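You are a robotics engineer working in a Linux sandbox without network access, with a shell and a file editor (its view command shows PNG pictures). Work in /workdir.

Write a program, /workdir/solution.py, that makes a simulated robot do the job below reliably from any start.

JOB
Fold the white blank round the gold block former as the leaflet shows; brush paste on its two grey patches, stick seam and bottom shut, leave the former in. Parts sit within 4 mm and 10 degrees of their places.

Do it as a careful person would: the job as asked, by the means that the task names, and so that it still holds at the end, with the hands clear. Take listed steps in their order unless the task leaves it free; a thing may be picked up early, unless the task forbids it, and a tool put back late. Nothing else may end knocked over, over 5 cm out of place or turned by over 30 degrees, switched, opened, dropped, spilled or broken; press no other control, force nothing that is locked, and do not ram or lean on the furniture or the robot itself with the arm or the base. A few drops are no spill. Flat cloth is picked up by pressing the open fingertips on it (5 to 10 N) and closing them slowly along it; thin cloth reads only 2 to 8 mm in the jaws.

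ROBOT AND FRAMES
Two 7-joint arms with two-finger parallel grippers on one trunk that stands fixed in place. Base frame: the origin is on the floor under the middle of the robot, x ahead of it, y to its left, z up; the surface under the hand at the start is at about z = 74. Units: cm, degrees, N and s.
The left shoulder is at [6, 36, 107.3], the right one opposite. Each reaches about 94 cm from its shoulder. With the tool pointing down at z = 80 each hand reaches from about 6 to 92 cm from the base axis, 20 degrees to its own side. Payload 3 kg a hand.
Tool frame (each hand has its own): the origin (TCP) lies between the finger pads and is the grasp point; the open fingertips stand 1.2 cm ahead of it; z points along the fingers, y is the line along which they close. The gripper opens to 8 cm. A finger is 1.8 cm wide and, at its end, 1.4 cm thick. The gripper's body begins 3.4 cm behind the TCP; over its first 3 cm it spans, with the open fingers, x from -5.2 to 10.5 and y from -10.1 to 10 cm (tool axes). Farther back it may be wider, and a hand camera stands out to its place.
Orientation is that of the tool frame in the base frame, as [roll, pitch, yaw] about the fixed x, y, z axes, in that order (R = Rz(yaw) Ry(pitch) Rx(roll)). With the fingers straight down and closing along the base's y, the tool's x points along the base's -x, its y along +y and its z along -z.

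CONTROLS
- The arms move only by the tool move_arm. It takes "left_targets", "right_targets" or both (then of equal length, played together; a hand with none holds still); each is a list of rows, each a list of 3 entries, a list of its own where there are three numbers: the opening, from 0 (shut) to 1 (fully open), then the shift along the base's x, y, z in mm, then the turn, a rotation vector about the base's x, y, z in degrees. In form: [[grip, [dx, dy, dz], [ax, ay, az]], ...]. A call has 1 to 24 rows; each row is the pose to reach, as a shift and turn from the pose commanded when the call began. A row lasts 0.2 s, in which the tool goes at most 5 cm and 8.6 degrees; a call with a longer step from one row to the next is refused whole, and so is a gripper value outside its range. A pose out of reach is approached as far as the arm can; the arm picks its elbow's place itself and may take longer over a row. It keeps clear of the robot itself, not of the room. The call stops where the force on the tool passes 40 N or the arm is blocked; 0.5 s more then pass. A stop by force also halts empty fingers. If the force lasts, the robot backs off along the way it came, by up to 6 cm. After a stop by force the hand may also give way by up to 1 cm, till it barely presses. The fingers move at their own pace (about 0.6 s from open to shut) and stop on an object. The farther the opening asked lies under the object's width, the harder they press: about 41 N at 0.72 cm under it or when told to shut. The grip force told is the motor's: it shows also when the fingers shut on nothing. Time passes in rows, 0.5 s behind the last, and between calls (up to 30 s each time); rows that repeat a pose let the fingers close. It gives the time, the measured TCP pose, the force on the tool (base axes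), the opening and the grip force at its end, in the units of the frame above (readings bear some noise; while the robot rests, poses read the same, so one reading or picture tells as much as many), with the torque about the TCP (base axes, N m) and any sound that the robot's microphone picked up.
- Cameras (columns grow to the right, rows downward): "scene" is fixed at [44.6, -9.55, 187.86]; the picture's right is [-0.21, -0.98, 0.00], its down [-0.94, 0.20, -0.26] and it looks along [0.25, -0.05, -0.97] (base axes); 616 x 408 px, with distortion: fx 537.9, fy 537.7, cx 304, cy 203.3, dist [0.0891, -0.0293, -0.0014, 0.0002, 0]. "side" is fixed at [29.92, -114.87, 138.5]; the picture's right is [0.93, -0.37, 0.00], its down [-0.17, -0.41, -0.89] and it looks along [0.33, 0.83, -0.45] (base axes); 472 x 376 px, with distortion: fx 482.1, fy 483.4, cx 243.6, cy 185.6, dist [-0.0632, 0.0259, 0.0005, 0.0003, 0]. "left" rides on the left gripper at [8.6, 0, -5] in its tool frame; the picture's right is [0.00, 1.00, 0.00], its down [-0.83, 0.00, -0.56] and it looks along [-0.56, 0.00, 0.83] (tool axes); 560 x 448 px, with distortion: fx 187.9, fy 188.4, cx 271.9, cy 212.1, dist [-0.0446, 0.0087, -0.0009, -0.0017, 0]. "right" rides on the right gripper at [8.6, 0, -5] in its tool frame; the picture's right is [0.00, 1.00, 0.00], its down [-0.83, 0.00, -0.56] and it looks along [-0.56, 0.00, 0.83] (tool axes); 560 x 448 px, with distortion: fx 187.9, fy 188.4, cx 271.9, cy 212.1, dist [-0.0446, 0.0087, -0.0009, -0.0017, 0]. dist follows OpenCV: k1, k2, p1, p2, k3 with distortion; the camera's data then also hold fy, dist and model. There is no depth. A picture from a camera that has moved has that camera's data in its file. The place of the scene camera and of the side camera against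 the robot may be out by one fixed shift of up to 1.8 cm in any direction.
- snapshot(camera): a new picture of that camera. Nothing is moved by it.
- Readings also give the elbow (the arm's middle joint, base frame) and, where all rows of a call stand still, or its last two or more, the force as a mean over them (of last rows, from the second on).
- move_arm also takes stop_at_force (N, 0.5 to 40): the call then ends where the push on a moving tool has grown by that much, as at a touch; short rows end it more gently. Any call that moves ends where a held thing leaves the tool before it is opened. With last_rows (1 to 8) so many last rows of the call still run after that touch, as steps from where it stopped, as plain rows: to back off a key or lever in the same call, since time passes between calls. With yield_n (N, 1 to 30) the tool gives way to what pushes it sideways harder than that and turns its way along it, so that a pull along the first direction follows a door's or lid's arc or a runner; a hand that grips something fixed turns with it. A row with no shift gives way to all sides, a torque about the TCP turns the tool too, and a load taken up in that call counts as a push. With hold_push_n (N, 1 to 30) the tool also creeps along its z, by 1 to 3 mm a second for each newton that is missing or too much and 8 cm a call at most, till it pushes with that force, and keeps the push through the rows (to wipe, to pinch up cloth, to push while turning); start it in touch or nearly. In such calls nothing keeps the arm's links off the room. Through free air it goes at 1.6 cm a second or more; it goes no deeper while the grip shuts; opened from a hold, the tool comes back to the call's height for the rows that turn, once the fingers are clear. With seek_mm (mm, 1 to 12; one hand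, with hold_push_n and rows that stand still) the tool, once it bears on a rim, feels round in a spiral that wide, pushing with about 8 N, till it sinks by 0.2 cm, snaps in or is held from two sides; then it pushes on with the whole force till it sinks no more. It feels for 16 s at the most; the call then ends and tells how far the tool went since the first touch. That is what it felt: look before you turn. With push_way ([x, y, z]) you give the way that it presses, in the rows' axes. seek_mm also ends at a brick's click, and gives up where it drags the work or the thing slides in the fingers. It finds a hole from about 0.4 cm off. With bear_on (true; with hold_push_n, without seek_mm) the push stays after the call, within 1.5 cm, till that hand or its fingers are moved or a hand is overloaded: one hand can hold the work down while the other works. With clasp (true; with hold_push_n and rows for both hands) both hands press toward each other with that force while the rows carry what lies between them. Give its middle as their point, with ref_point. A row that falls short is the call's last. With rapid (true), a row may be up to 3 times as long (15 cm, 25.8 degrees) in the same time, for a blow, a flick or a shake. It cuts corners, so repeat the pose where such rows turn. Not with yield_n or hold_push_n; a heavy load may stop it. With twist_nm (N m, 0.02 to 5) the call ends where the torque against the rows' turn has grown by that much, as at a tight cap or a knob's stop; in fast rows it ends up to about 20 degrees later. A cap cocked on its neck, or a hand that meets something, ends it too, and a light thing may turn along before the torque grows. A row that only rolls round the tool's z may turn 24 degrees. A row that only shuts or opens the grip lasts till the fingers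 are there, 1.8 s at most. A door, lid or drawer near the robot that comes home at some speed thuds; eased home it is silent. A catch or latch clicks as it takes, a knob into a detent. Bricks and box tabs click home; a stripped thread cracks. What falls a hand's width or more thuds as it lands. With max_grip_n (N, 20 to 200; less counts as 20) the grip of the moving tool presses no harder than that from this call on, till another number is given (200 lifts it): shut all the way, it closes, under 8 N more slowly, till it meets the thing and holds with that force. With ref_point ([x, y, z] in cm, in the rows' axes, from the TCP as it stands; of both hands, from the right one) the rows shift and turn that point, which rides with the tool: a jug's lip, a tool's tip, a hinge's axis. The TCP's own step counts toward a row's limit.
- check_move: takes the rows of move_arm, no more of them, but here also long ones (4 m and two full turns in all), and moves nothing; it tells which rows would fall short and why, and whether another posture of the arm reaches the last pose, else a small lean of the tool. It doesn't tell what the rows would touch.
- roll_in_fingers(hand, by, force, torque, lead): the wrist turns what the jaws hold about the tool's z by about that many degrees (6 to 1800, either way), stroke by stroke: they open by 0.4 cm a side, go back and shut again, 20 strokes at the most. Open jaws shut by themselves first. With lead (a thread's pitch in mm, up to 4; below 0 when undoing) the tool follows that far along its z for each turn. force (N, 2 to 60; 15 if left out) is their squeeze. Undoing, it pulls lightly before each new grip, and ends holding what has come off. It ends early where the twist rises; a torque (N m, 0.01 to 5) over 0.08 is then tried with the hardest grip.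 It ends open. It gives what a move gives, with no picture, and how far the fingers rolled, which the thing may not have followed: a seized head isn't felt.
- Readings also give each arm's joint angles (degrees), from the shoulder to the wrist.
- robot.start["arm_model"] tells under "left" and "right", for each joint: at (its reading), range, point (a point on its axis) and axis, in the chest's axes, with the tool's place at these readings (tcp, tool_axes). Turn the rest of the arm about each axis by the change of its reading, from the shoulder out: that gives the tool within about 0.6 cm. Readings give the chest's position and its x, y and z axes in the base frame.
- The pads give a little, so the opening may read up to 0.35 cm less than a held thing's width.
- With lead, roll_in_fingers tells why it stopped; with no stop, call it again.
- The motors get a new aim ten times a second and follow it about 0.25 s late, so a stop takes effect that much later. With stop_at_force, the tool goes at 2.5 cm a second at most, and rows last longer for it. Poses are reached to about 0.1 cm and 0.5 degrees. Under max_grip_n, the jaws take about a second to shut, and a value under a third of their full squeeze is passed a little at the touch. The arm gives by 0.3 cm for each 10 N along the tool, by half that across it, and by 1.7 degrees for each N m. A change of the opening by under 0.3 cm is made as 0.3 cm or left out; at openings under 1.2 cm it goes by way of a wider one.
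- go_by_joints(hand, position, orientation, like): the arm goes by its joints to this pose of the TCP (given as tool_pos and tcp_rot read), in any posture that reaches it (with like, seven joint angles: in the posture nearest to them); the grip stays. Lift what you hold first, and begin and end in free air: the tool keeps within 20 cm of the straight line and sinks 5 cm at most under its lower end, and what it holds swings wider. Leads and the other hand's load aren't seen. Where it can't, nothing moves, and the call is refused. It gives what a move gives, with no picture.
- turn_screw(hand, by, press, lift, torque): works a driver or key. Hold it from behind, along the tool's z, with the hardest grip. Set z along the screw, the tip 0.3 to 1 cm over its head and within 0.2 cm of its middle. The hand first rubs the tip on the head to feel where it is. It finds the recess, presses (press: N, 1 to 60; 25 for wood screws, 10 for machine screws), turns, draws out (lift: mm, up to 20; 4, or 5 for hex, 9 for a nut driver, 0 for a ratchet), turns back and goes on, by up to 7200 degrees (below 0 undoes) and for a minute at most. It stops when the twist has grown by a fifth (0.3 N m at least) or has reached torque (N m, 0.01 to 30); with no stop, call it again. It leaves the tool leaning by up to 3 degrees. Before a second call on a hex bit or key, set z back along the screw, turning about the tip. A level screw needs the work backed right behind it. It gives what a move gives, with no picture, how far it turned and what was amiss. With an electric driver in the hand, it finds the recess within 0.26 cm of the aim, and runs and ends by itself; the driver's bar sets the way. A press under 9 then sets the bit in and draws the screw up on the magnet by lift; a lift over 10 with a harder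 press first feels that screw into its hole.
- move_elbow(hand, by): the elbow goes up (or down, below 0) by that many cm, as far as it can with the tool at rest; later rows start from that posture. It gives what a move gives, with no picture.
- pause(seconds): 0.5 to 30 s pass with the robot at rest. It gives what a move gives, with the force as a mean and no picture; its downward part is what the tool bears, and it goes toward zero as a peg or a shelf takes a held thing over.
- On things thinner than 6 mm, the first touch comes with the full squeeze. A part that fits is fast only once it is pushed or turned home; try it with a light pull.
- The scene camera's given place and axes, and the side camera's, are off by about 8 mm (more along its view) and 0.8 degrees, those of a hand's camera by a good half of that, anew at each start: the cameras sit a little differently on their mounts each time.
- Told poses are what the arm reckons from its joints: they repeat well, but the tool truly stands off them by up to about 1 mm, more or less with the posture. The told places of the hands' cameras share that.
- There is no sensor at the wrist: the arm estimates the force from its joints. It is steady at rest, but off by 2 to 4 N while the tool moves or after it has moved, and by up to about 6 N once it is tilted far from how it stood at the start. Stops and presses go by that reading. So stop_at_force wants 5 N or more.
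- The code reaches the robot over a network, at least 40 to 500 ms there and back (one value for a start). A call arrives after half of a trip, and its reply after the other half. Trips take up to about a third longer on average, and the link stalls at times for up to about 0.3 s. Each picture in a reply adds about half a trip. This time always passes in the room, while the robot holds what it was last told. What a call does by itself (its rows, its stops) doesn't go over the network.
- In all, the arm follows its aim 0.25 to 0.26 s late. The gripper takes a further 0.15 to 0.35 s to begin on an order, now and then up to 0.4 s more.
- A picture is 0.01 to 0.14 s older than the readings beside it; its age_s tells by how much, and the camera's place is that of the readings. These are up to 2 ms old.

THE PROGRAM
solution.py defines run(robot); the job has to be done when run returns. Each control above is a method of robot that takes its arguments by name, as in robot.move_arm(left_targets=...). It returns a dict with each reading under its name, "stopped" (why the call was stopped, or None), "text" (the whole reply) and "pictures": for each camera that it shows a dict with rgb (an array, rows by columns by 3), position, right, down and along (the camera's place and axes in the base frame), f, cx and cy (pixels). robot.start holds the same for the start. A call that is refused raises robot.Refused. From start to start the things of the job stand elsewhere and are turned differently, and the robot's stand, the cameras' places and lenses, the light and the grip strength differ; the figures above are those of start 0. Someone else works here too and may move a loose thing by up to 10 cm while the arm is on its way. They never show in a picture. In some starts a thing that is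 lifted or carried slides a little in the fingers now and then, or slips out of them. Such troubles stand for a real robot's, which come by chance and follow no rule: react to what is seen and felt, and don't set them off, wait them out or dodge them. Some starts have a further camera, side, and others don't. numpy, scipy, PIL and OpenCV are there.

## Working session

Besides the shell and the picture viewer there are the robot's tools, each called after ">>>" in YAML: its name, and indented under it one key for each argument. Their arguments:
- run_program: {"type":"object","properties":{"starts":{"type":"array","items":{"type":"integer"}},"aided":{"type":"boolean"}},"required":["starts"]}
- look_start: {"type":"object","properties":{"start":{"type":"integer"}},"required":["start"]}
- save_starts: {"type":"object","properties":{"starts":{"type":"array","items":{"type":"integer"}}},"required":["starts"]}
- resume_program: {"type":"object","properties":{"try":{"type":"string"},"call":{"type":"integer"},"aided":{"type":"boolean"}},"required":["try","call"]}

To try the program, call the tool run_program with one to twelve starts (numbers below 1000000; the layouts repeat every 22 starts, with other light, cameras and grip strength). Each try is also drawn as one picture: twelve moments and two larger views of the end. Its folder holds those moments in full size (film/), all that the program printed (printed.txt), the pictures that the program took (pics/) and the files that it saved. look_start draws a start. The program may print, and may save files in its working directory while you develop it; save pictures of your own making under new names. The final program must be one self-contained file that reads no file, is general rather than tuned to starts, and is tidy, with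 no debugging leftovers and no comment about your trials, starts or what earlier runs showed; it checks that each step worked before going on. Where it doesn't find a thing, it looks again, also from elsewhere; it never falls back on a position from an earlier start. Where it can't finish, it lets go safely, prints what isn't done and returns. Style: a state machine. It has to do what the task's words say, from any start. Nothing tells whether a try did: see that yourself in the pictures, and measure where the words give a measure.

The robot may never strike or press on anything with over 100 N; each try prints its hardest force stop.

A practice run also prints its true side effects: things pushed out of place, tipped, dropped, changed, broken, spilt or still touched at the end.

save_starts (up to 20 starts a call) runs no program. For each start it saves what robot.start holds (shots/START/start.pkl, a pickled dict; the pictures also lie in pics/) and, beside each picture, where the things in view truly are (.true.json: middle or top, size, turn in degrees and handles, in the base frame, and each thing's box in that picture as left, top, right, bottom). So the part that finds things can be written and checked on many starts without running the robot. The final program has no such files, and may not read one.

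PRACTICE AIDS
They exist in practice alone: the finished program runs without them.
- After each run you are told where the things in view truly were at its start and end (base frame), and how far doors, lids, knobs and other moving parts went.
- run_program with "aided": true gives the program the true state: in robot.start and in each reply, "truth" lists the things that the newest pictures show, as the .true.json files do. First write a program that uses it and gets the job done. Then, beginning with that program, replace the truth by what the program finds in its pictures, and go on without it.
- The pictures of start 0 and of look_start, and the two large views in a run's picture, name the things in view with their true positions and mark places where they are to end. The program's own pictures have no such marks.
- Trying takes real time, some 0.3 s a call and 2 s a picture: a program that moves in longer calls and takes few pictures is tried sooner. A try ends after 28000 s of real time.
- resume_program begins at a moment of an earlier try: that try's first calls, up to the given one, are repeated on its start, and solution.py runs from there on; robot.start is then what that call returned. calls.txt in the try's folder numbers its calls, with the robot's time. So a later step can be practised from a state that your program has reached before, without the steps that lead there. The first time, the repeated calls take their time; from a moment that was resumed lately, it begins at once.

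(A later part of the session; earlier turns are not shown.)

```bash
cd /workdir; python3 -c "
import json,glob,pickle
seen=set()
for i in range(40):
    T={}
    for f in glob.glob(f'shots/{i}/pics/*.true.json'):
        for t in json.load(open(f))['things']: T[t['name']]=t
    for k,t in T.items():
        if k not in seen and k in ('white bag blank seam flap','medium former','paste pot','leaflet','paste pot brush','parts rail'): print(i,t); seen.add(k)
    print(i,[(k,T[k]['centre'],T[k].get('yaw')) for k in ('paste pot','paste pot brush','leaflet') if k in T])
"
```

```text
0 []
1 {'name': 'paste pot brush', 'centre': [53.1, -34.7, 80.8], 'size': [4.4, 4.4, 11.2], 'yaw': -69.0, 'tilt': 0, 'foot_top_z': [75.2, 86.4]}
1 {'name': 'paste pot', 'centre': [53.1, -34.7, 77.1], 'size': [5.8, 5.8, 6.2], 'yaw': -69.0, 'tilt': 0, 'foot_top_z': [74.0, 80.2]}
1 {'name': 'white bag blank seam flap', 'centre': [60.9, -18.7, 75.9], 'handles': [[63.1, -18.9, 76.2]], 'moves': 'turns', 'axis': [-0.99, -0.12, 0.0], 'pivot': [61.0, -17.5, 75.1], 'now': 22.0, 'shut_open': [90.0, 0.0], 'box': [-11, 130, 77, 209]}
1 {'name': 'medium former', 'centre': [74.2, -57.5, 94.9], 'size': [15.0, 33.6, 0.3], 'yaw': -90.0, 'tilt': 0, 'foot_top_z': [94.8, 95.1]}
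1 [('paste pot', [53.1, -34.7, 77.1], -69.0), ('paste pot brush', [53.1, -34.7, 80.8], -69.0)]
2 [('paste pot', [80.3, -48.9, 77.1], -96.0), ('paste pot brush', [80.3, -48.9, 80.8], -96.0)]
3 [('paste pot', [74.8, -38.1, 77.1], -57.0), ('paste pot brush', [74.8, -38.1, 80.8], -57.0)]
4 [('paste pot', [75.1, -49.6, 77.1], -74.0), ('paste pot brush', [75.1, -49.6, 80.8], -74.0)]
5 {'name': 'parts rail', 'centre': [89.6, 33.7, 75.2], 'size': [25.0, 4.0, 2.4], 'yaw': -90.0, 'tilt': 0, 'foot_top_z': [74.0, 76.4], 'box': [303, 243, 406, 257]}
5 [('paste pot', [61.1, -48.0, 77.1], -104.0), ('paste pot brush', [61.1, -48.0, 80.8], -104.0)]
6 [('paste pot', [64.0, -46.7, 77.1], -66.0), ('paste pot brush', [64.0, -46.7, 80.8], -66.0)]
7 {'name': 'leaflet', 'centre': [97.9, 1.7, 87.3], 'size': [42.0, 19.3, 26.5], 'yaw': -104.0, 'tilt': 0, 'foot_top_z': [74.0, 100.5], 'box': [82, 261, 275, 369]}
7 [('paste pot', [85.4, -28.5, 77.1], -87.0), ('paste pot brush', [85.4, -28.5, 80.8], -87.0), ('leaflet', [97.9, 1.7, 87.3], -104.0)]
8 [('paste pot brush', [69.9, -44.7, 80.8], -116.0)]
9 [('paste pot', [56.6, -37.7, 77.1], -104.0), ('paste pot brush', [56.6, -37.7, 80.8], -104.0), ('leaflet', [83.8, -20.2, 87.3], -95.0)]
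10 [('paste pot', [76.5, -31.4, 77.1], -116.0), ('paste pot brush', [76.5, -31.4, 80.8], -116.0), ('leaflet', [92.4, -10.5, 87.3], -91.0)]
11 [('paste pot', [63.9, -36.9, 77.1], -103.0), ('paste pot brush', [63.9, -36.9, 80.8], -103.0)]
12 [('paste pot', [70.5, -39.3, 77.1], -115.0), ('paste pot brush', [70.5, -39.3, 80.8], -115.0)]
13 [('paste pot', [53.7, -49.6, 77.1], -118.0), ('paste pot brush', [53.7, -49.6, 80.8], -118.0)]
14 [('paste pot brush', [66.7, -55.7, 80.8], -125.0)]
15 [('paste pot', [73.3, -32.8, 77.1], -97.0), ('paste pot brush', [73.3, -32.8, 80.8], -97.0)]
16 [('paste pot', [57.6, -31.4, 77.1], -61.0), ('paste pot brush', [57.6, -31.4, 80.8], -61.0)]
17 [('paste pot', [64.0, -42.3, 77.1], -106.0), ('paste pot brush', [64.0, -42.3, 80.8], -106.0)]
18 [('paste pot', [76.8, -44.3, 77.1], -114.0), ('paste pot brush', [76.8, -44.3, 80.8], -114.0)]
19 [('paste pot', [58.5, -46.7, 77.1], -58.0), ('paste pot brush', [58.5, -46.7, 80.8], -58.0)]
20 [('paste pot', [62.3, -55.4, 77.1], -79.0), ('paste pot brush', [62.3, -55.4, 80.8], -79.0)]
21 [('paste pot', [74.2, -39.3, 77.1], -71.0), ('paste pot brush', [74.2, -39.3, 80.8], -71.0)]
22 []
23 [('paste pot', [53.1, -34.7, 77.1], -69.0), ('paste pot brush', [53.1, -34.7, 80.8], -69.0)]
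24 []
25 [('paste pot', [74.8, -38.1, 77.1], -57.0), ('paste pot brush', [74.8, -38.1, 80.8], -57.0)]
26 [('paste pot', [75.1, -49.6, 77.1], -74.0), ('paste pot brush', [75.1, -49.6, 80.8], -74.0)]
27 [('paste pot', [61.1, -48.0, 77.1], -104.0), ('paste pot brush', [61.1, -48.0, 80.8], -104.0)]
28 [('paste pot', [64.0, -46.7, 77.1], -66.0), ('paste pot brush', [64.0, -46.7, 80.8], -66.0)]
29 [('paste pot brush', [85.4, -28.5, 80.8], -87.0)]
30 [('paste pot', [69.9, -44.7, 77.1], -116.0), ('paste pot brush', [69.9, -44.7, 80.8], -116.0)]
31 [('paste pot', [56.6, -37.7, 77.1], -103.0), ('paste pot brush', [56.6, -37.7, 80.8], -103.0), ('leaflet', [83.8, -20.2, 87.3], -95.0)]
32 [('paste pot', [76.5, -31.4, 77.1], -116.0), ('paste pot brush', [76.5, -31.4, 80.8], -116.0)]
33 [('paste pot', [64.0, -36.9, 77.1], -103.0), ('paste pot brush', [64.0, -36.9, 80.8], -103.0)]
34 [('paste pot', [70.5, -39.3, 77.1], -115.0), ('paste pot brush', [70.5, -39.3, 80.8], -115.0)]
35 [('paste pot', [53.7, -49.6, 77.1], -118.0), ('paste pot brush', [53.7, -49.6, 80.8], -118.0), ('leaflet', [87.1, -33.0, 87.3], -85.0)]
36 [('paste pot brush', [66.7, -55.7, 80.8], -125.0)]
37 [('paste pot', [73.3, -32.8, 77.1], -97.0), ('paste pot brush', [73.3, -32.8, 80.8], -97.0)]
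38 [('paste pot', [57.6, -31.4, 77.1], -61.0), ('paste pot brush', [57.6, -31.4, 80.8], -61.0), ('leaflet', [93.1, -4.4, 87.3], -90.0)]
39 [('paste pot', [64.0, -42.3, 77.1], -106.0), ('paste pot brush', [64.0, -42.3, 80.8], -106.0)]
```

```bash
cd /workdir; python3 -c "
import cv2
im=cv2.imread('shots/1/pics/000_scene.png')
cv2.imwrite('pics/a.png',cv2.resize(im[0:200,290:616],None,fx=4,fy=4,interpolation=cv2.INTER_CUBIC))
"
```

```text
(no output)
```

View /workdir/pics/a.png

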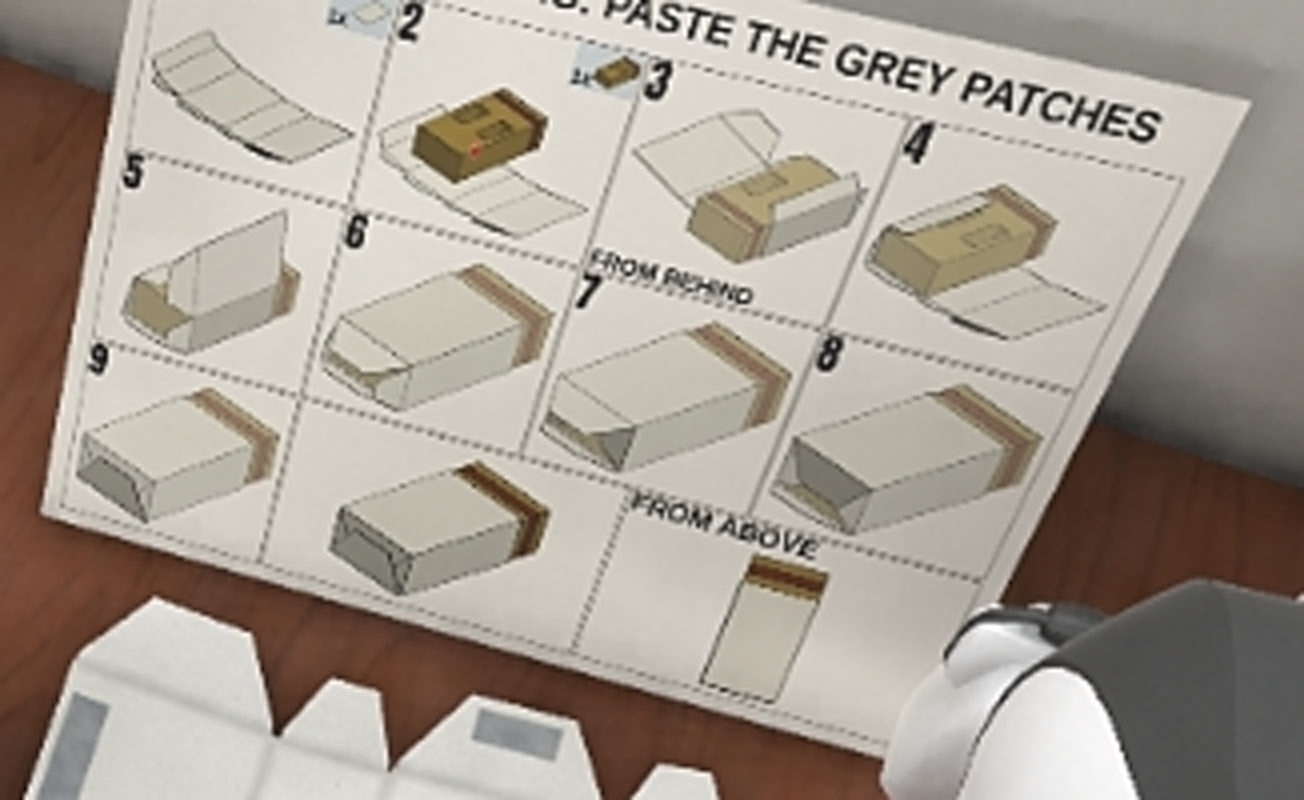

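```bash
mkdir -p /workdir/dev; cd /workdir; cat > dev/base0.py <<'EOF'
import numpy as np, cv2, pickle
from scipy.spatial.transform import Rotation as Rot
def unit(v):
    v=np.asarray(v,float); return v/np.linalg.norm(v)
def frame(z,y=None,x=None):
    z=unit(z)
    if y is not None:
        y=np.asarray(y,float); y=unit(y-z*(y@z)); x=np.cross(y,z)
    else:
        x=np.asarray(x,float); x=unit(x-z*(x@z)); y=np.cross(z,x)
    return np.column_stack([x,y,z])
def rz(a): return Rot.from_euler('z',a,degrees=True).as_matrix()
def ry(a): return Rot.from_euler('y',a,degrees=True).as_matrix()
def rx(a): return Rot.from_euler('x',a,degrees=True).as_matrix()
DOWN=np.diag([-1.,1,-1])
class Bot:
    def __init__(s,robot):
        s.r=robot; s.last=robot.start
        s.p={h:np.array(robot.start[h+'_tool_pos']) for h in('left','right')}
        s.R={h:Rot.from_euler('xyz',robot.start[h+'_tcp_rot'],degrees=True).as_matrix() for h in('left','right')}
        s.g={h:robot.start[h+'_width']/8 for h in('left','right')}
    def go(s,h,p=None,R=None,g=None,step=4.5,**kw):
        p=s.p[h] if p is None else np.array(p,float); R=s.R[h] if R is None else R
        g=s.g[h] if g is None else g
        while True:
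            d=p-s.p[h]; w=Rot.from_matrix(R@s.R[h].T).as_rotvec(degrees=True)
            n=max(1,int(np.ceil(np.linalg.norm(d)/step)),int(np.ceil(np.linalg.norm(w)/8)))
            m=min(n,24)
            rows=[[float(min(g,1)),list(map(float,d*10*(i+1)/n)),list(map(float,w*(i+1)/n))] for i in range(m)]
            s.last=s.r.move_arm(**{h+'_targets':rows},**kw)
            s.p[h]=s.p[h]+d*m/n; s.R[h]=Rot.from_rotvec(w*m/n,degrees=True).as_matrix()@s.R[h]; s.g[h]=g
            if s.last['stopped']:
                print('STOP',s.last['stopped']); s.p[h]=np.array(s.last[h+'_tool_pos']); break
            if m==n: break
        return s.last
EOF
cat dev/base0.py > solution.py; cat >> solution.py <<'EOF'
def run(robot):
    b=Bot(robot)
    print([a for a in dir(robot) if not a.startswith('_')])
    print(robot.start.keys())
    # start 9: leaflet at 83.8,-20.2
    r=b.go('left',[45,40,105],DOWN)
    print(r['text']); print(r.keys(), r['pictures'].keys())
    r=b.go('right',[64,-19,98],ry(-25)@DOWN); print(r['text'])
    s=robot.snapshot(camera='right'); print(s['text'], s.keys(), {k:v for k,v in s['pictures']['right'].items() if k!='rgb'})
    r=b.go('right',[72,-9,96],ry(-25)@DOWN); robot.snapshot(camera='right')
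    r=b.go('right',[70,-29,96],ry(-25)@DOWN); robot.snapshot(camera='right')
    r=b.go('right',[55,-16,92],ry(30)@DOWN); robot.snapshot(camera='right')
    r=b.go('right',[56,-37.7,95],ry(0)@DOWN); robot.snapshot(camera='right')
    r=b.go('right',[52,-37.7,88],ry(-20)@DOWN); robot.snapshot(camera='right')
    r=b.go('left',[56,11,90],ry(20)@DOWN); robot.snapshot(camera='left')
    robot.snapshot(camera='scene');robot.snapshot(camera='side')
    print(r['text'])
EOF
```

```text
(no output)
```

>>> run_program:
  starts: [9]
  aided: true

```text
start 9: the program ran to its end; ended at 24 s after 17 calls; force stops 0; side effects: none; picture: runs/003_start9/film.png
truly, at the start (base frame, cm): white bag blank middle [55.8, -16.5, 74.0], turned 56.0 degrees; gold block former middle [56.3, 11.4, 76.6], turned -27.0 degrees; paste pot brush middle [56.6, -37.7, 80.8], turned -104.0 degrees; white bag blank seam flap middle [48.9, -25.8, 75.9], turned to 22.0 degrees (shut 90.0, open 0.0); paste pot middle [56.6, -37.7, 77.1], turned -104.0 degrees; white bag blank left side middle [51.3, -22.8, 74.6], turned to 11.0 degrees (shut 90.0, open 0.0); white bag blank left tuck middle [59.2, -28.0, 75.2], turned to 24.0 degrees (shut 90.0, open 0.0); white bag blank outer bottom flap middle [63.9, -22.0, 74.9], turned to 25.5 degrees (shut 90.0, open 0.0); white bag blank front middle [64.4, -3.7, 75.4], turned to 8.1 degrees (shut 90.0, open 0.0); white bag blank right tuck middle [67.7, -15.3, 74.8], turned to 24.0 degrees (shut 90.0, open 0.0); white bag blank right side middle [60.0, -10.0, 74.2], turned to 3.6 degrees (shut 90.0, open 0.0); blue banded bundle middle [69.5, 31.2, 75.1], turned -90.0 degrees; white bag blank inner bottom flap middle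 [72.4, -9.2, 76.0], turned to 21.5 degrees (shut 90.0, open 0.0); leaflet middle [83.8, -20.2, 87.3], turned -95.0 degrees; press board middle [55.8, 39.2, 74.8], turned -90.0 degrees; wing nut middle [79.6, 28.9, 76.0], turned 0.0 degrees
truly, at the end (base frame, cm): white bag blank middle [55.8, -16.5, 74.0], turned 56.0 degrees; gold block former middle [56.3, 11.4, 76.6], turned -27.0 degrees; paste pot brush middle [56.6, -37.7, 80.8], turned -104.0 degrees; paste pot middle [56.6, -37.7, 77.1], turned -104.0 degrees; white bag blank seam flap middle [48.9, -25.8, 75.9], turned to 22.0 degrees (shut 90.0, open 0.0); white bag blank left tuck middle [59.2, -28.0, 75.2], turned to 24.0 degrees (shut 90.0, open 0.0); white bag blank left side middle [51.3, -22.8, 74.6], turned to 11.0 degrees (shut 90.0, open 0.0); white bag blank front middle [64.4, -3.7, 75.4], turned to 8.1 degrees (shut 90.0, open 0.0); white bag blank outer bottom flap middle [63.9, -22.0, 74.9], turned to 25.5 degrees (shut 90.0, open 0.0); white bag blank right side middle [60.0, -10.0, 74.2], turned to 3.6 degrees (shut 90.0, open 0.0); blue banded bundle middle [69.5, 31.2, 75.1], turned -90.0 degrees; white bag blank inner bottom flap middle [72.4, -9.2, 76.0], turned to 21.5 degrees (shut 90.0, open 0.0); white bag blank right tuck middle [67.7, -15.3, 74.8], turned to 24.0 degrees (shut 90.0, open 0.0); press board middle [55.8, 39.2, 74.8], turned -90.0 degrees; wing nut middle [79.6, 28.9, 76.0], turned 0.0 degrees; red banded bundle middle [69.5, 39.2, 75.1], turned -90.0 degrees
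truly, parts that move: white bag blank seam flap turns from 90 (shut) to 0 (open) degrees: 22 at the start, 22 to 22 on the way, 22 at the end; white bag blank left side turns from 90 (shut) to 0 (open) degrees: 11 at the start, 11 to 11 on the way, 11 at the end; white bag blank left tuck turns from 90 (shut) to 0 (open) degrees: 24 at the start, 24 to 24 on the way, 24 at the end; white bag blank outer bottom flap turns from 90 (shut) to 0 (open) degrees: 25.5 at the start, 25.5 to 25.5 on the way, 25.5 at the end; white bag blank front turns from 90 (shut) to 0 (open) degrees: 8.1 at the start, 8.1 to 8.1 on the way, 8.1 at the end; white bag blank right tuck turns from 90 (shut) to 0 (open) degrees: 24 at the start, 24 to 24 on the way, 24 at the end; white bag blank right side turns from 90 (shut) to 0 (open) degrees: 3.6 at the start, 3.6 to 3.6 on the way, 3.6 at the end; white bag blank inner bottom flap turns from 90 (shut) to 0 (open) degrees: 21.5 at the start, 21.5 to 21.5 on the way, 21.5 at the end
 tool's z of: [250.0, -170.0]
chest position: [-0.02, -0.0, 107.29]
chest axes: [[1.0, 0.0001, 0.0], [-0.0001, 1.0, 0.0], [0.0, 0.0, 1.0]]
dict_keys(['stopped', 'text', 'time', 'left_tool_pos', 'left_tcp_rot', 'left_wrist_force', 'left_wrist_torque', 'left_width', 'left_grip_force', 'left_joint angles', 'left_elbow', 'right_tool_pos', 'right_tcp_rot', 'right_wrist_force', 'right_wrist_torque', 'right_width', 'right_grip_force', 'right_joint angles', 'right_elbow', "left joints allow a turn about the tool's z of", 'chest position', 'chest axes', 'truth', 'pictures']) dict_keys([])
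time: 4.7
left_tool_pos: [45.03, 39.9, 105.04]
left_tcp_rot: [179.9, 0.2, 179.9]
left_wrist_force: [0.6, -0.7, 1.1]
left_wrist_torque: [0.13, 0.09, 0.08]
left_width: 8.0
left_grip_force: 0.0
left_joint angles: [6.4, -26.5, -11.6, 148.3, -6.1, 57.7, -0.8]
left_elbow: [-0.7, 38.4, 139.19]
right_tool_pos: [63.98, -19.02, 98.0]
right_tcp_rot: [-179.6, 24.9, -179.9]
right_wrist_force: [1.5, -0.4, 2.5]
right_wrist_torque: [-0.01, 0.17, -0.2]
right_width: 8.0
right_grip_force: 0.1
right_joint angles: [8.2, 8.9, 7.4, 129.9, -25.0, 18.9, 37.4]
right_elbow: [18.7, -33.1, 137.3]
right joints allow a turn about the tool's z of: [90.0, -270.0]
chest position: [-0.05, -0.01, 107.29]
chest axes: [[1.0, 0.0, 0.0003], [0.0, 1.0, 0.0001], [-0.0003, -0.0001, 1.0]]
taken dict_keys(['stopped', 'text', 'taken', 'truth', 'pictures']) {'position': array([ 54.04, -19.07,  98.87]), 'right': array([-0.0013,  1.    , -0.0038]), 'down': array([0.5123, 0.0038, 0.8588]), 'along': array([ 8.588e-01, -8.000e-04, -5.123e-01]), 'f': 187.9, 'cx': 271.9, 'cy': 212.1, 'fy': 188.4, 'dist': array([-0.0446,  0.0087, -0.0009, -0.0017,  0.    ]), 'model': 'radial', 'age_s': 0.046}
time: 22.5
left_tool_pos: [55.98, 11.06, 90.04]
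left_tcp_rot: [-180.0, -19.8, -179.8]
left_wrist_force: [0.2, 0.5, -0.5]
left_wrist_torque: [-0.01, -0.16, 0.17]
left_width: 8.0
left_grip_force: 0.0
left_joint angles: [20.8, 24.0, 3.6, 109.7, 7.3, 64.7, 20.3]
left_elbow: [24.9, 28.3, 132.82]
right_tool_pos: [52.02, -37.71, 87.92]
right_tcp_rot: [-179.9, 20.0, -179.7]
right_wrist_force: [0.7, -0.8, 0.8]
right_wrist_torque: [0.03, 0.15, -0.07]
right_width: 8.0
right_grip_force: 0.1
right_joint angles: [-12.4, 4.5, 10.5, 157.0, 2.6, -1.4, -5.0]
right_elbow: [16.6, -36.78, 138.2]
left joints allow a turn about the tool's z of: [270.0, -110.0]
chest position: [-0.01, -0.01, 107.29]
chest axes: [[1.0, 0.0, -0.0001], [0.0, 1.0, 0.0], [0.0001, 0.0, 1.0]]
```

```bash
cd /workdir; ls -R runs/003_start9; cat runs/003_start9/calls.txt | cut -c1-200; head -5 runs/003_start9/printed.txt
```

```text
runs/003_start9:
calls.txt
film
film.png
pics
printed.txt
solution.py

runs/003_start9/film:
00_0s.png
01_5s.png
02_5s.png
03_11s.png
04_11s.png
05_17s.png
06_17s.png
07_23s.png
08_23s.png
09_23s.png
10_23s.png
11_24s.png

runs/003_start9/pics:
000_left.json
000_left.png
000_right.json
000_right.png
000_scene.json
000_scene.png
000_side.json
000_side.png
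003_right.json
003_right.png
006_right.json
006_right.png
009_right.json
009_right.png
011_right.json
011_right.png
014_right.json
014_right.png
016_right.json
016_right.png
019_left.json
019_left.png
020_scene.json
020_scene.png
021_side.json
021_side.png
1 2.9 s move_arm
2 4.7 s move_arm
3 5.1 s snapshot
4 7.5 s move_arm
5 7.8 s snapshot
6 10.7 s move_arm
7 11.0 s snapshot
8 14.3 s move_arm
9 14.7 s snapshot
10 16.9 s move_arm
11 17.2 s snapshot
12 18.8 s move_arm
13 19.1 s snapshot
14 22.5 s move_arm
15 22.9 s snapshot
16 23.4 s snapshot
17 23.9 s snapshot
['Refused', 'start']
dict_keys(['stopped', 'text', 'time', 'left_tool_pos', 'left_tcp_rot', 'left_wrist_force', 'left_wrist_torque', 'left_width', 'left_grip_force', 'left_joint angles', 'left_elbow', 'right_tool_pos', 'right_tcp_rot', 'right_wrist_force', 'right_wrist_torque', 'right_width', 'right_grip_force', 'right_joint angles', 'right_elbow', 'chest position', 'chest axes', 'truth', 'pictures', 'arm_model'])
time: 2.9
left_tool_pos: [45.07, 39.9, 105.02]
left_tcp_rot: [179.9, 0.1, 179.9]
```

```bash
cd /workdir; cat > dev/mont.py <<'EOF'
import sys,cv2,numpy as np
# usage: mont.py out cols scale files...
out,cols,sc=sys.argv[1],int(sys.argv[2]),float(sys.argv[3])
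ims=[]
for f in sys.argv[4:]:
    crop=None
    if '@' in f: f,c=f.split('@'); crop=list(map(int,c.split(',')))
    im=cv2.imread(f)
    if crop: im=im[crop[1]:crop[3],crop[0]:crop[2]]
    im=cv2.resize(im,None,fx=sc,fy=sc,interpolation=cv2.INTER_CUBIC if sc>1 else cv2.INTER_AREA)
    cv2.putText(im,f.split('/')[-1][:-4],(3,14),0,0.5,(0,255,255),1); ims.append(im)
h=max(i.shape[0] for i in ims); w=max(i.shape[1] for i in ims)
rows=(len(ims)+cols-1)//cols
o=np.zeros((h*rows,w*cols,3),np.uint8)
for k,im in enumerate(ims): o[k//cols*h:k//cols*h+im.shape[0],k%cols*w:k%cols*w+im.shape[1]]=im
cv2.imwrite(out,o)
EOF
P=runs/003_start9/pics; python3 dev/mont.py pics/a.png 3 1.1 $P/003_right.png $P/006_right.png $P/009_right.png $P/011_right.png $P/014_right.png $P/016_right.png $P/019_left.png $P/020_scene.png $P/021_side.png
```

```text
(no output)
```

View /workdir/pics/a.png

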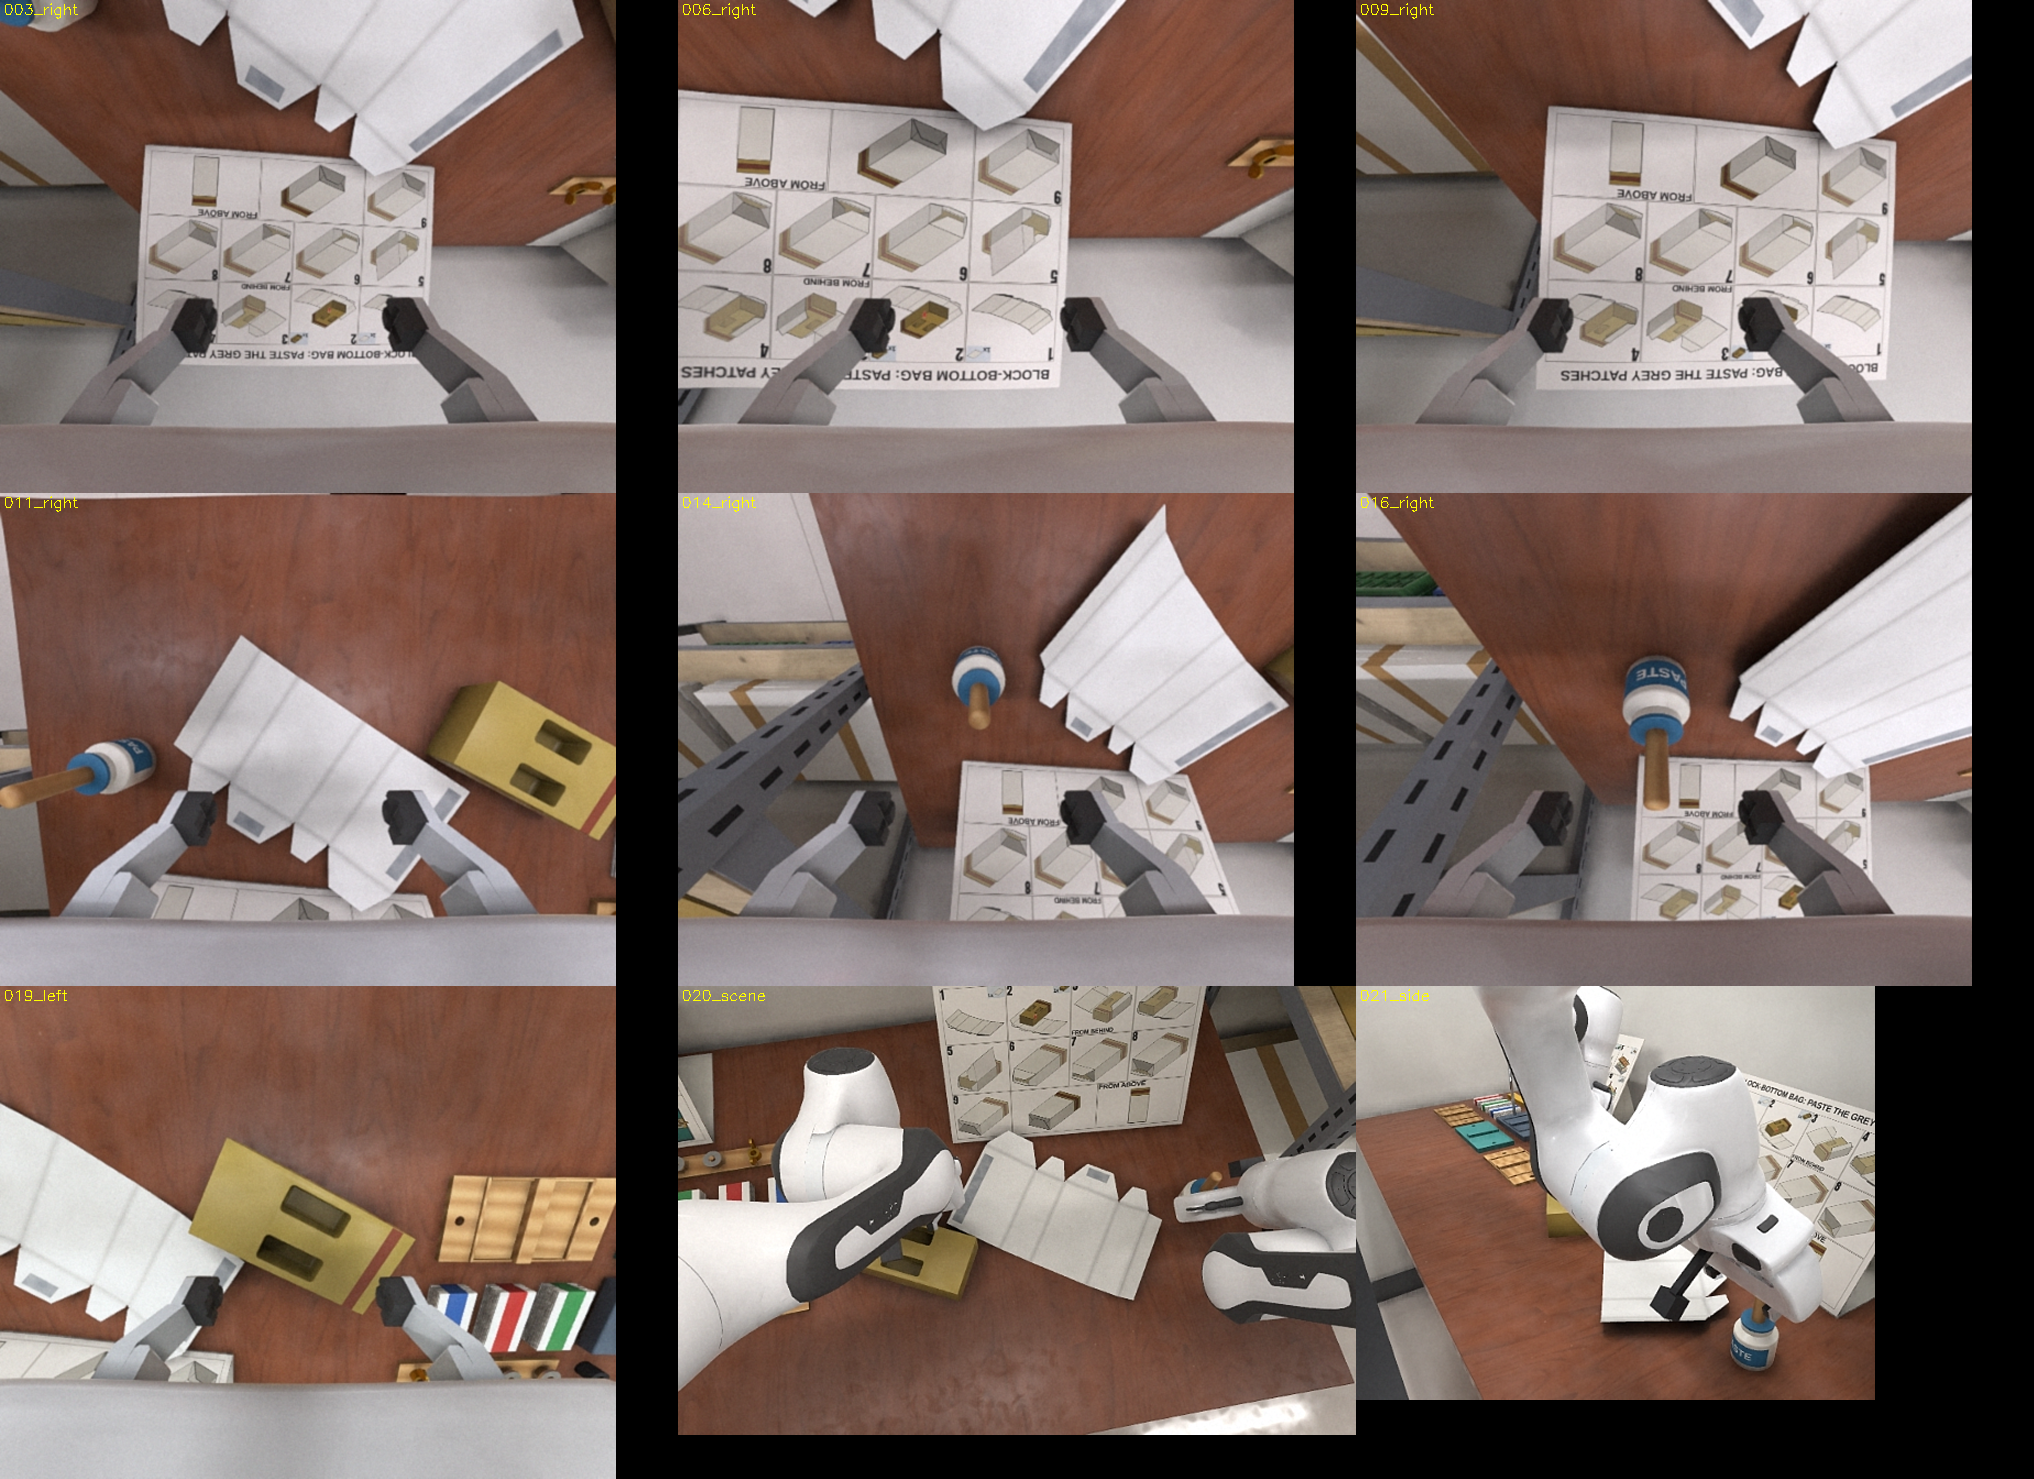

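```bash
cd /workdir; python3 -c "
import cv2,numpy as np
a=cv2.imread('runs/003_start9/pics/006_right.png')[80:370,0:370][::-1,::-1]
b=cv2.imread('runs/003_start9/pics/009_right.png')[80:370,160:500][::-1,::-1]
cv2.imwrite('pics/a.png',cv2.resize(np.hstack([a,b]),None,fx=2.7,fy=2.7,interpolation=cv2.INTER_CUBIC))
"
```

```text
(no output)
```

View /workdir/pics/a.png

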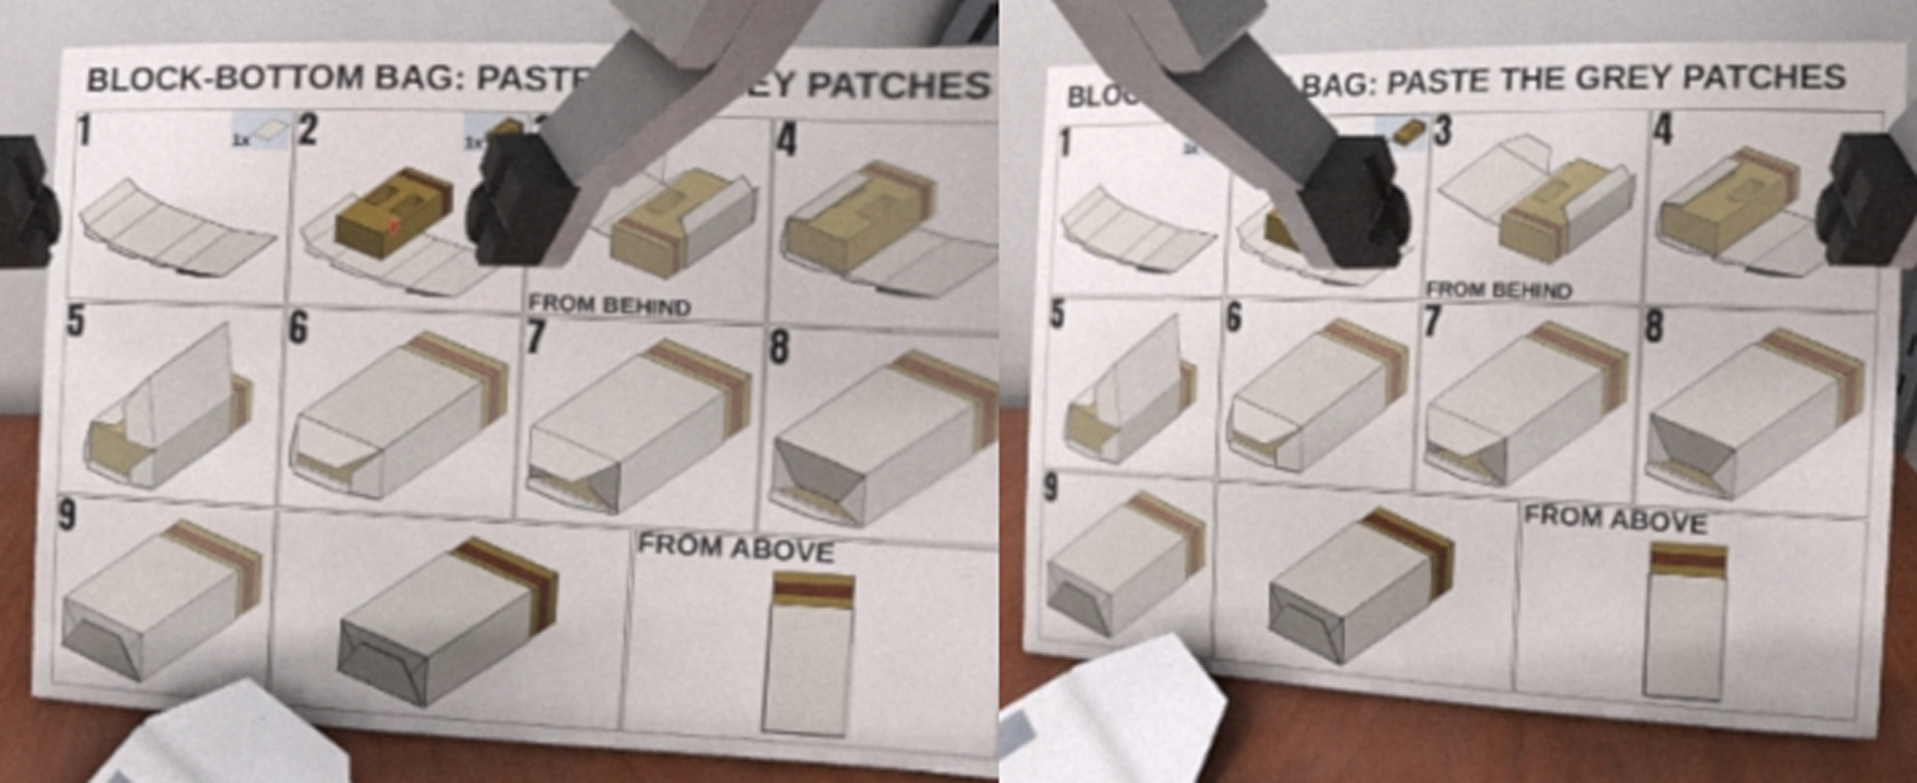

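```bash
cd /workdir; cat > dev/geo0.py <<'EOF'
import json,glob,numpy as np,cv2
from base0 import *
acc={}
for i in range(40):
    T={}
    for f in glob.glob(f'shots/{i}/pics/*.true.json'):
        for t in json.load(open(f))['things']: T[t['name']]=t
    b=T['white bag blank']; R=rz(b['yaw']); c=np.array(b['centre'])
    for k,t in T.items():
        if 'now' in t and 'blank' in k:
            for key in('centre','pivot'):
                acc.setdefault((k,key),[]).append(R.T@(np.array(t[key])-c))
            if 'handles' in t: acc.setdefault((k,'h'),[]).append(R.T@(np.array(t['handles'][0])-c))
            acc.setdefault((k,'axis'),[]).append(R.T@np.array(t['axis']))
for k in sorted(acc): print(k,np.round(np.mean(acc[k],0),2),np.round(np.std(acc[k],0),2))
EOF
PYTHONPATH=dev python3 dev/geo0.py
```

```text
Traceback (most recent call last):
  File "/workdir/dev/geo0.py", line 1, in <module>
    import json,glob,numpy as np,cv2
ModuleNotFoundError: No module named 'cv2'
```

```bash
cd /workdir; echo $PYTHONPATH; python3 dev/geo0.py; which gcc g++ cc; python3 -c "import matplotlib" ; python3 -c "import mujoco"
```

```text
('white bag blank front', 'axis') [ 0. -1.  0.] [0.01 0.   0.  ]
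('white bag blank front', 'centre') [15.47  0.08  1.4 ] [0.05 0.07 0.  ]
('white bag blank front', 'pivot') [10.62  0.14  0.4 ] [0.04 0.06 0.  ]
('white bag blank inner bottom flap', 'axis') [-0.98 -0.   -0.2 ] [0.   0.01 0.  ]
('white bag blank inner bottom flap', 'centre') [15.38 -9.62  2.  ] [0.05 0.09 0.  ]
('white bag blank inner bottom flap', 'h') [ 14.51 -10.96   2.4 ] [0.06 0.09 0.  ]
('white bag blank inner bottom flap', 'pivot') [15.53 -7.99  1.4 ] [0.04 0.08 0.  ]
('white bag blank left side', 'axis') [-0.  1.  0.] [0.01 0.   0.  ]
('white bag blank left side', 'centre') [-7.69  0.13  0.6 ] [0.04 0.05 0.  ]
('white bag blank left side', 'pivot') [-5.01  0.13  0.  ] [0.04 0.04 0.  ]
('white bag blank left tuck', 'axis') [-0.98 -0.    0.19] [0.   0.01 0.  ]
('white bag blank left tuck', 'centre') [-7.57 -9.23  1.2 ] [0.05 0.06 0.  ]
('white bag blank left tuck', 'h') [ -7.86 -10.25   1.7 ] [0.06 0.04 0.  ]
('white bag blank left tuck', 'pivot') [-7.67 -7.88  0.6 ] [0.05 0.04 0.  ]
('white bag blank outer bottom flap', 'axis') [-1. -0.  0.] [0.   0.01 0.  ]
('white bag blank outer bottom flap', 'centre') [ 0.02 -9.81  0.9 ] [0.06 0.04 0.  ]
('white bag blank outer bottom flap', 'h') [ -0.79 -11.21   1.5 ] [0.07 0.03 0.  ]
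('white bag blank outer bottom flap', 'pivot') [ 0.   -8.13  0.  ] [0.04 0.04 0.  ]
('white bag blank right side', 'axis') [ 0. -1.  0.] [0.01 0.   0.  ]
('white bag blank right side', 'centre') [7.81 0.16 0.2 ] [0.04 0.05 0.  ]
('white bag blank right side', 'pivot') [5.   0.17 0.  ] [0.05 0.04 0.  ]
('white bag blank right tuck', 'axis') [-1.   -0.   -0.06] [0.   0.01 0.  ]
('white bag blank right tuck', 'centre') [ 7.71 -9.2   0.8 ] [0.06 0.05 0.  ]
('white bag blank right tuck', 'h') [  7.3  -10.23   1.29] [0.05 0.04 0.02]
('white bag blank right tuck', 'pivot') [ 7.74 -7.85  0.2 ] [0.04 0.06 0.  ]
('white bag blank seam flap', 'axis') [-0.  1.  0.] [0.01 0.   0.  ]
('white bag blank seam flap', 'centre') [-11.56   0.46   1.9 ] [0.04 0.05 0.  ]
('white bag blank seam flap', 'h') [-12.07  -1.75   2.2 ] [0.05 0.06 0.  ]
('white bag blank seam flap', 'pivot') [-10.4    0.23   1.1 ] [0.04 0.05 0.  ]which: no gcc in (/usr/local/sbin:/usr/local/bin:/usr/sbin:/usr/bin:/sbin:/bin)
which: no g++ in (/usr/local/sbin:/usr/local/bin:/usr/sbin:/usr/bin:/sbin:/bin)
which: no cc in (/usr/local/sbin:/usr/local/bin:/usr/sbin:/usr/bin:/sbin:/bin)
Traceback (most recent call last):
  File "<string>", line 1, in <module>
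    import matplotlib
ModuleNotFoundError: No module named 'matplotlib'
```

```bash
cd /workdir; cat > dev/util.py <<'EOF'
import json,glob,numpy as np,cv2,pickle
from base0 import *
def loadpic(path):
    c=json.load(open(path[:-4]+'.json')); c={k:(np.array(v) if isinstance(v,list) else v) for k,v in c.items()}
    c['rgb']=cv2.imread(path)[:,:,::-1].copy(); return c
def truth(i):
    T={}
    for j in (i,(i+22) if i<18 else i-22 if i>=22 else i):
        for f in glob.glob(f'/workdir/shots/{j}/pics/*.true.json'):
            for t in json.load(open(f))['things']: T.setdefault(t['name'],t)
    return T
def proj(c,P):
    P=np.asarray(P,float); d=P-c['position']
    z=d@c['along']; x=d@c['right']/z; y=d@c['down']/z
    k1,k2,p1,p2,k3=c['dist']; r2=x*x+y*y; f=1+k1*r2+k2*r2*r2+k3*r2**3
    xd=x*f+2*p1*x*y+p2*(r2+2*x*x); yd=y*f+p1*(r2+2*y*y)+2*p2*x*y
    uv=np.stack([c['f']*xd+c['cx'],c['fy']*yd+c['cy']],-1)
    uv[(z<=0)|(r2>6)]=-1e4
    return uv
def rect(c,o,ex,ey,nx,ny):
    g=np.mgrid[0:ny,0:nx]; P=np.asarray(o)+g[1][...,None]*np.asarray(ex)+g[0][...,None]*np.asarray(ey)
    uv=proj(c,P).astype(np.float32)
    return cv2.remap(c['rgb'],uv[...,0],uv[...,1],cv2.INTER_CUBIC)
def save(p,rgb): cv2.imwrite(p,rgb[:,:,::-1])
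EOF
cat > dev/t1.py <<'EOF'
from util import *
ims=[]
for i,cam in ((10,'scene'),(3,'right'),(0,'right'),(6,'scene')):
    c=loadpic(f'shots/{i}/pics/000_{cam}.png')
    im=rect(c,[120,70,74],[0,-.25,0],[-.25,0,0],600,440)
    for x in range(10,121,10): cv2.line(im,(0,(120-x)*4),(600,(120-x)*4),(0,255,0),1); cv2.putText(im,str(x),(0,(120-x)*4),0,.4,(255,255,0))
    for y in range(-80,71,10): cv2.line(im,((70-y)*4,0),((70-y)*4,440),(0,255,0),1); cv2.putText(im,str(y),((70-y)*4,10),0,.4,(255,255,0))
    ims.append(im)
save('pics/a.png',np.vstack([np.hstack(ims[:2]),np.hstack(ims[2:])]))
EOF
python3 dev/t1.py
```

```text
(no output)
```

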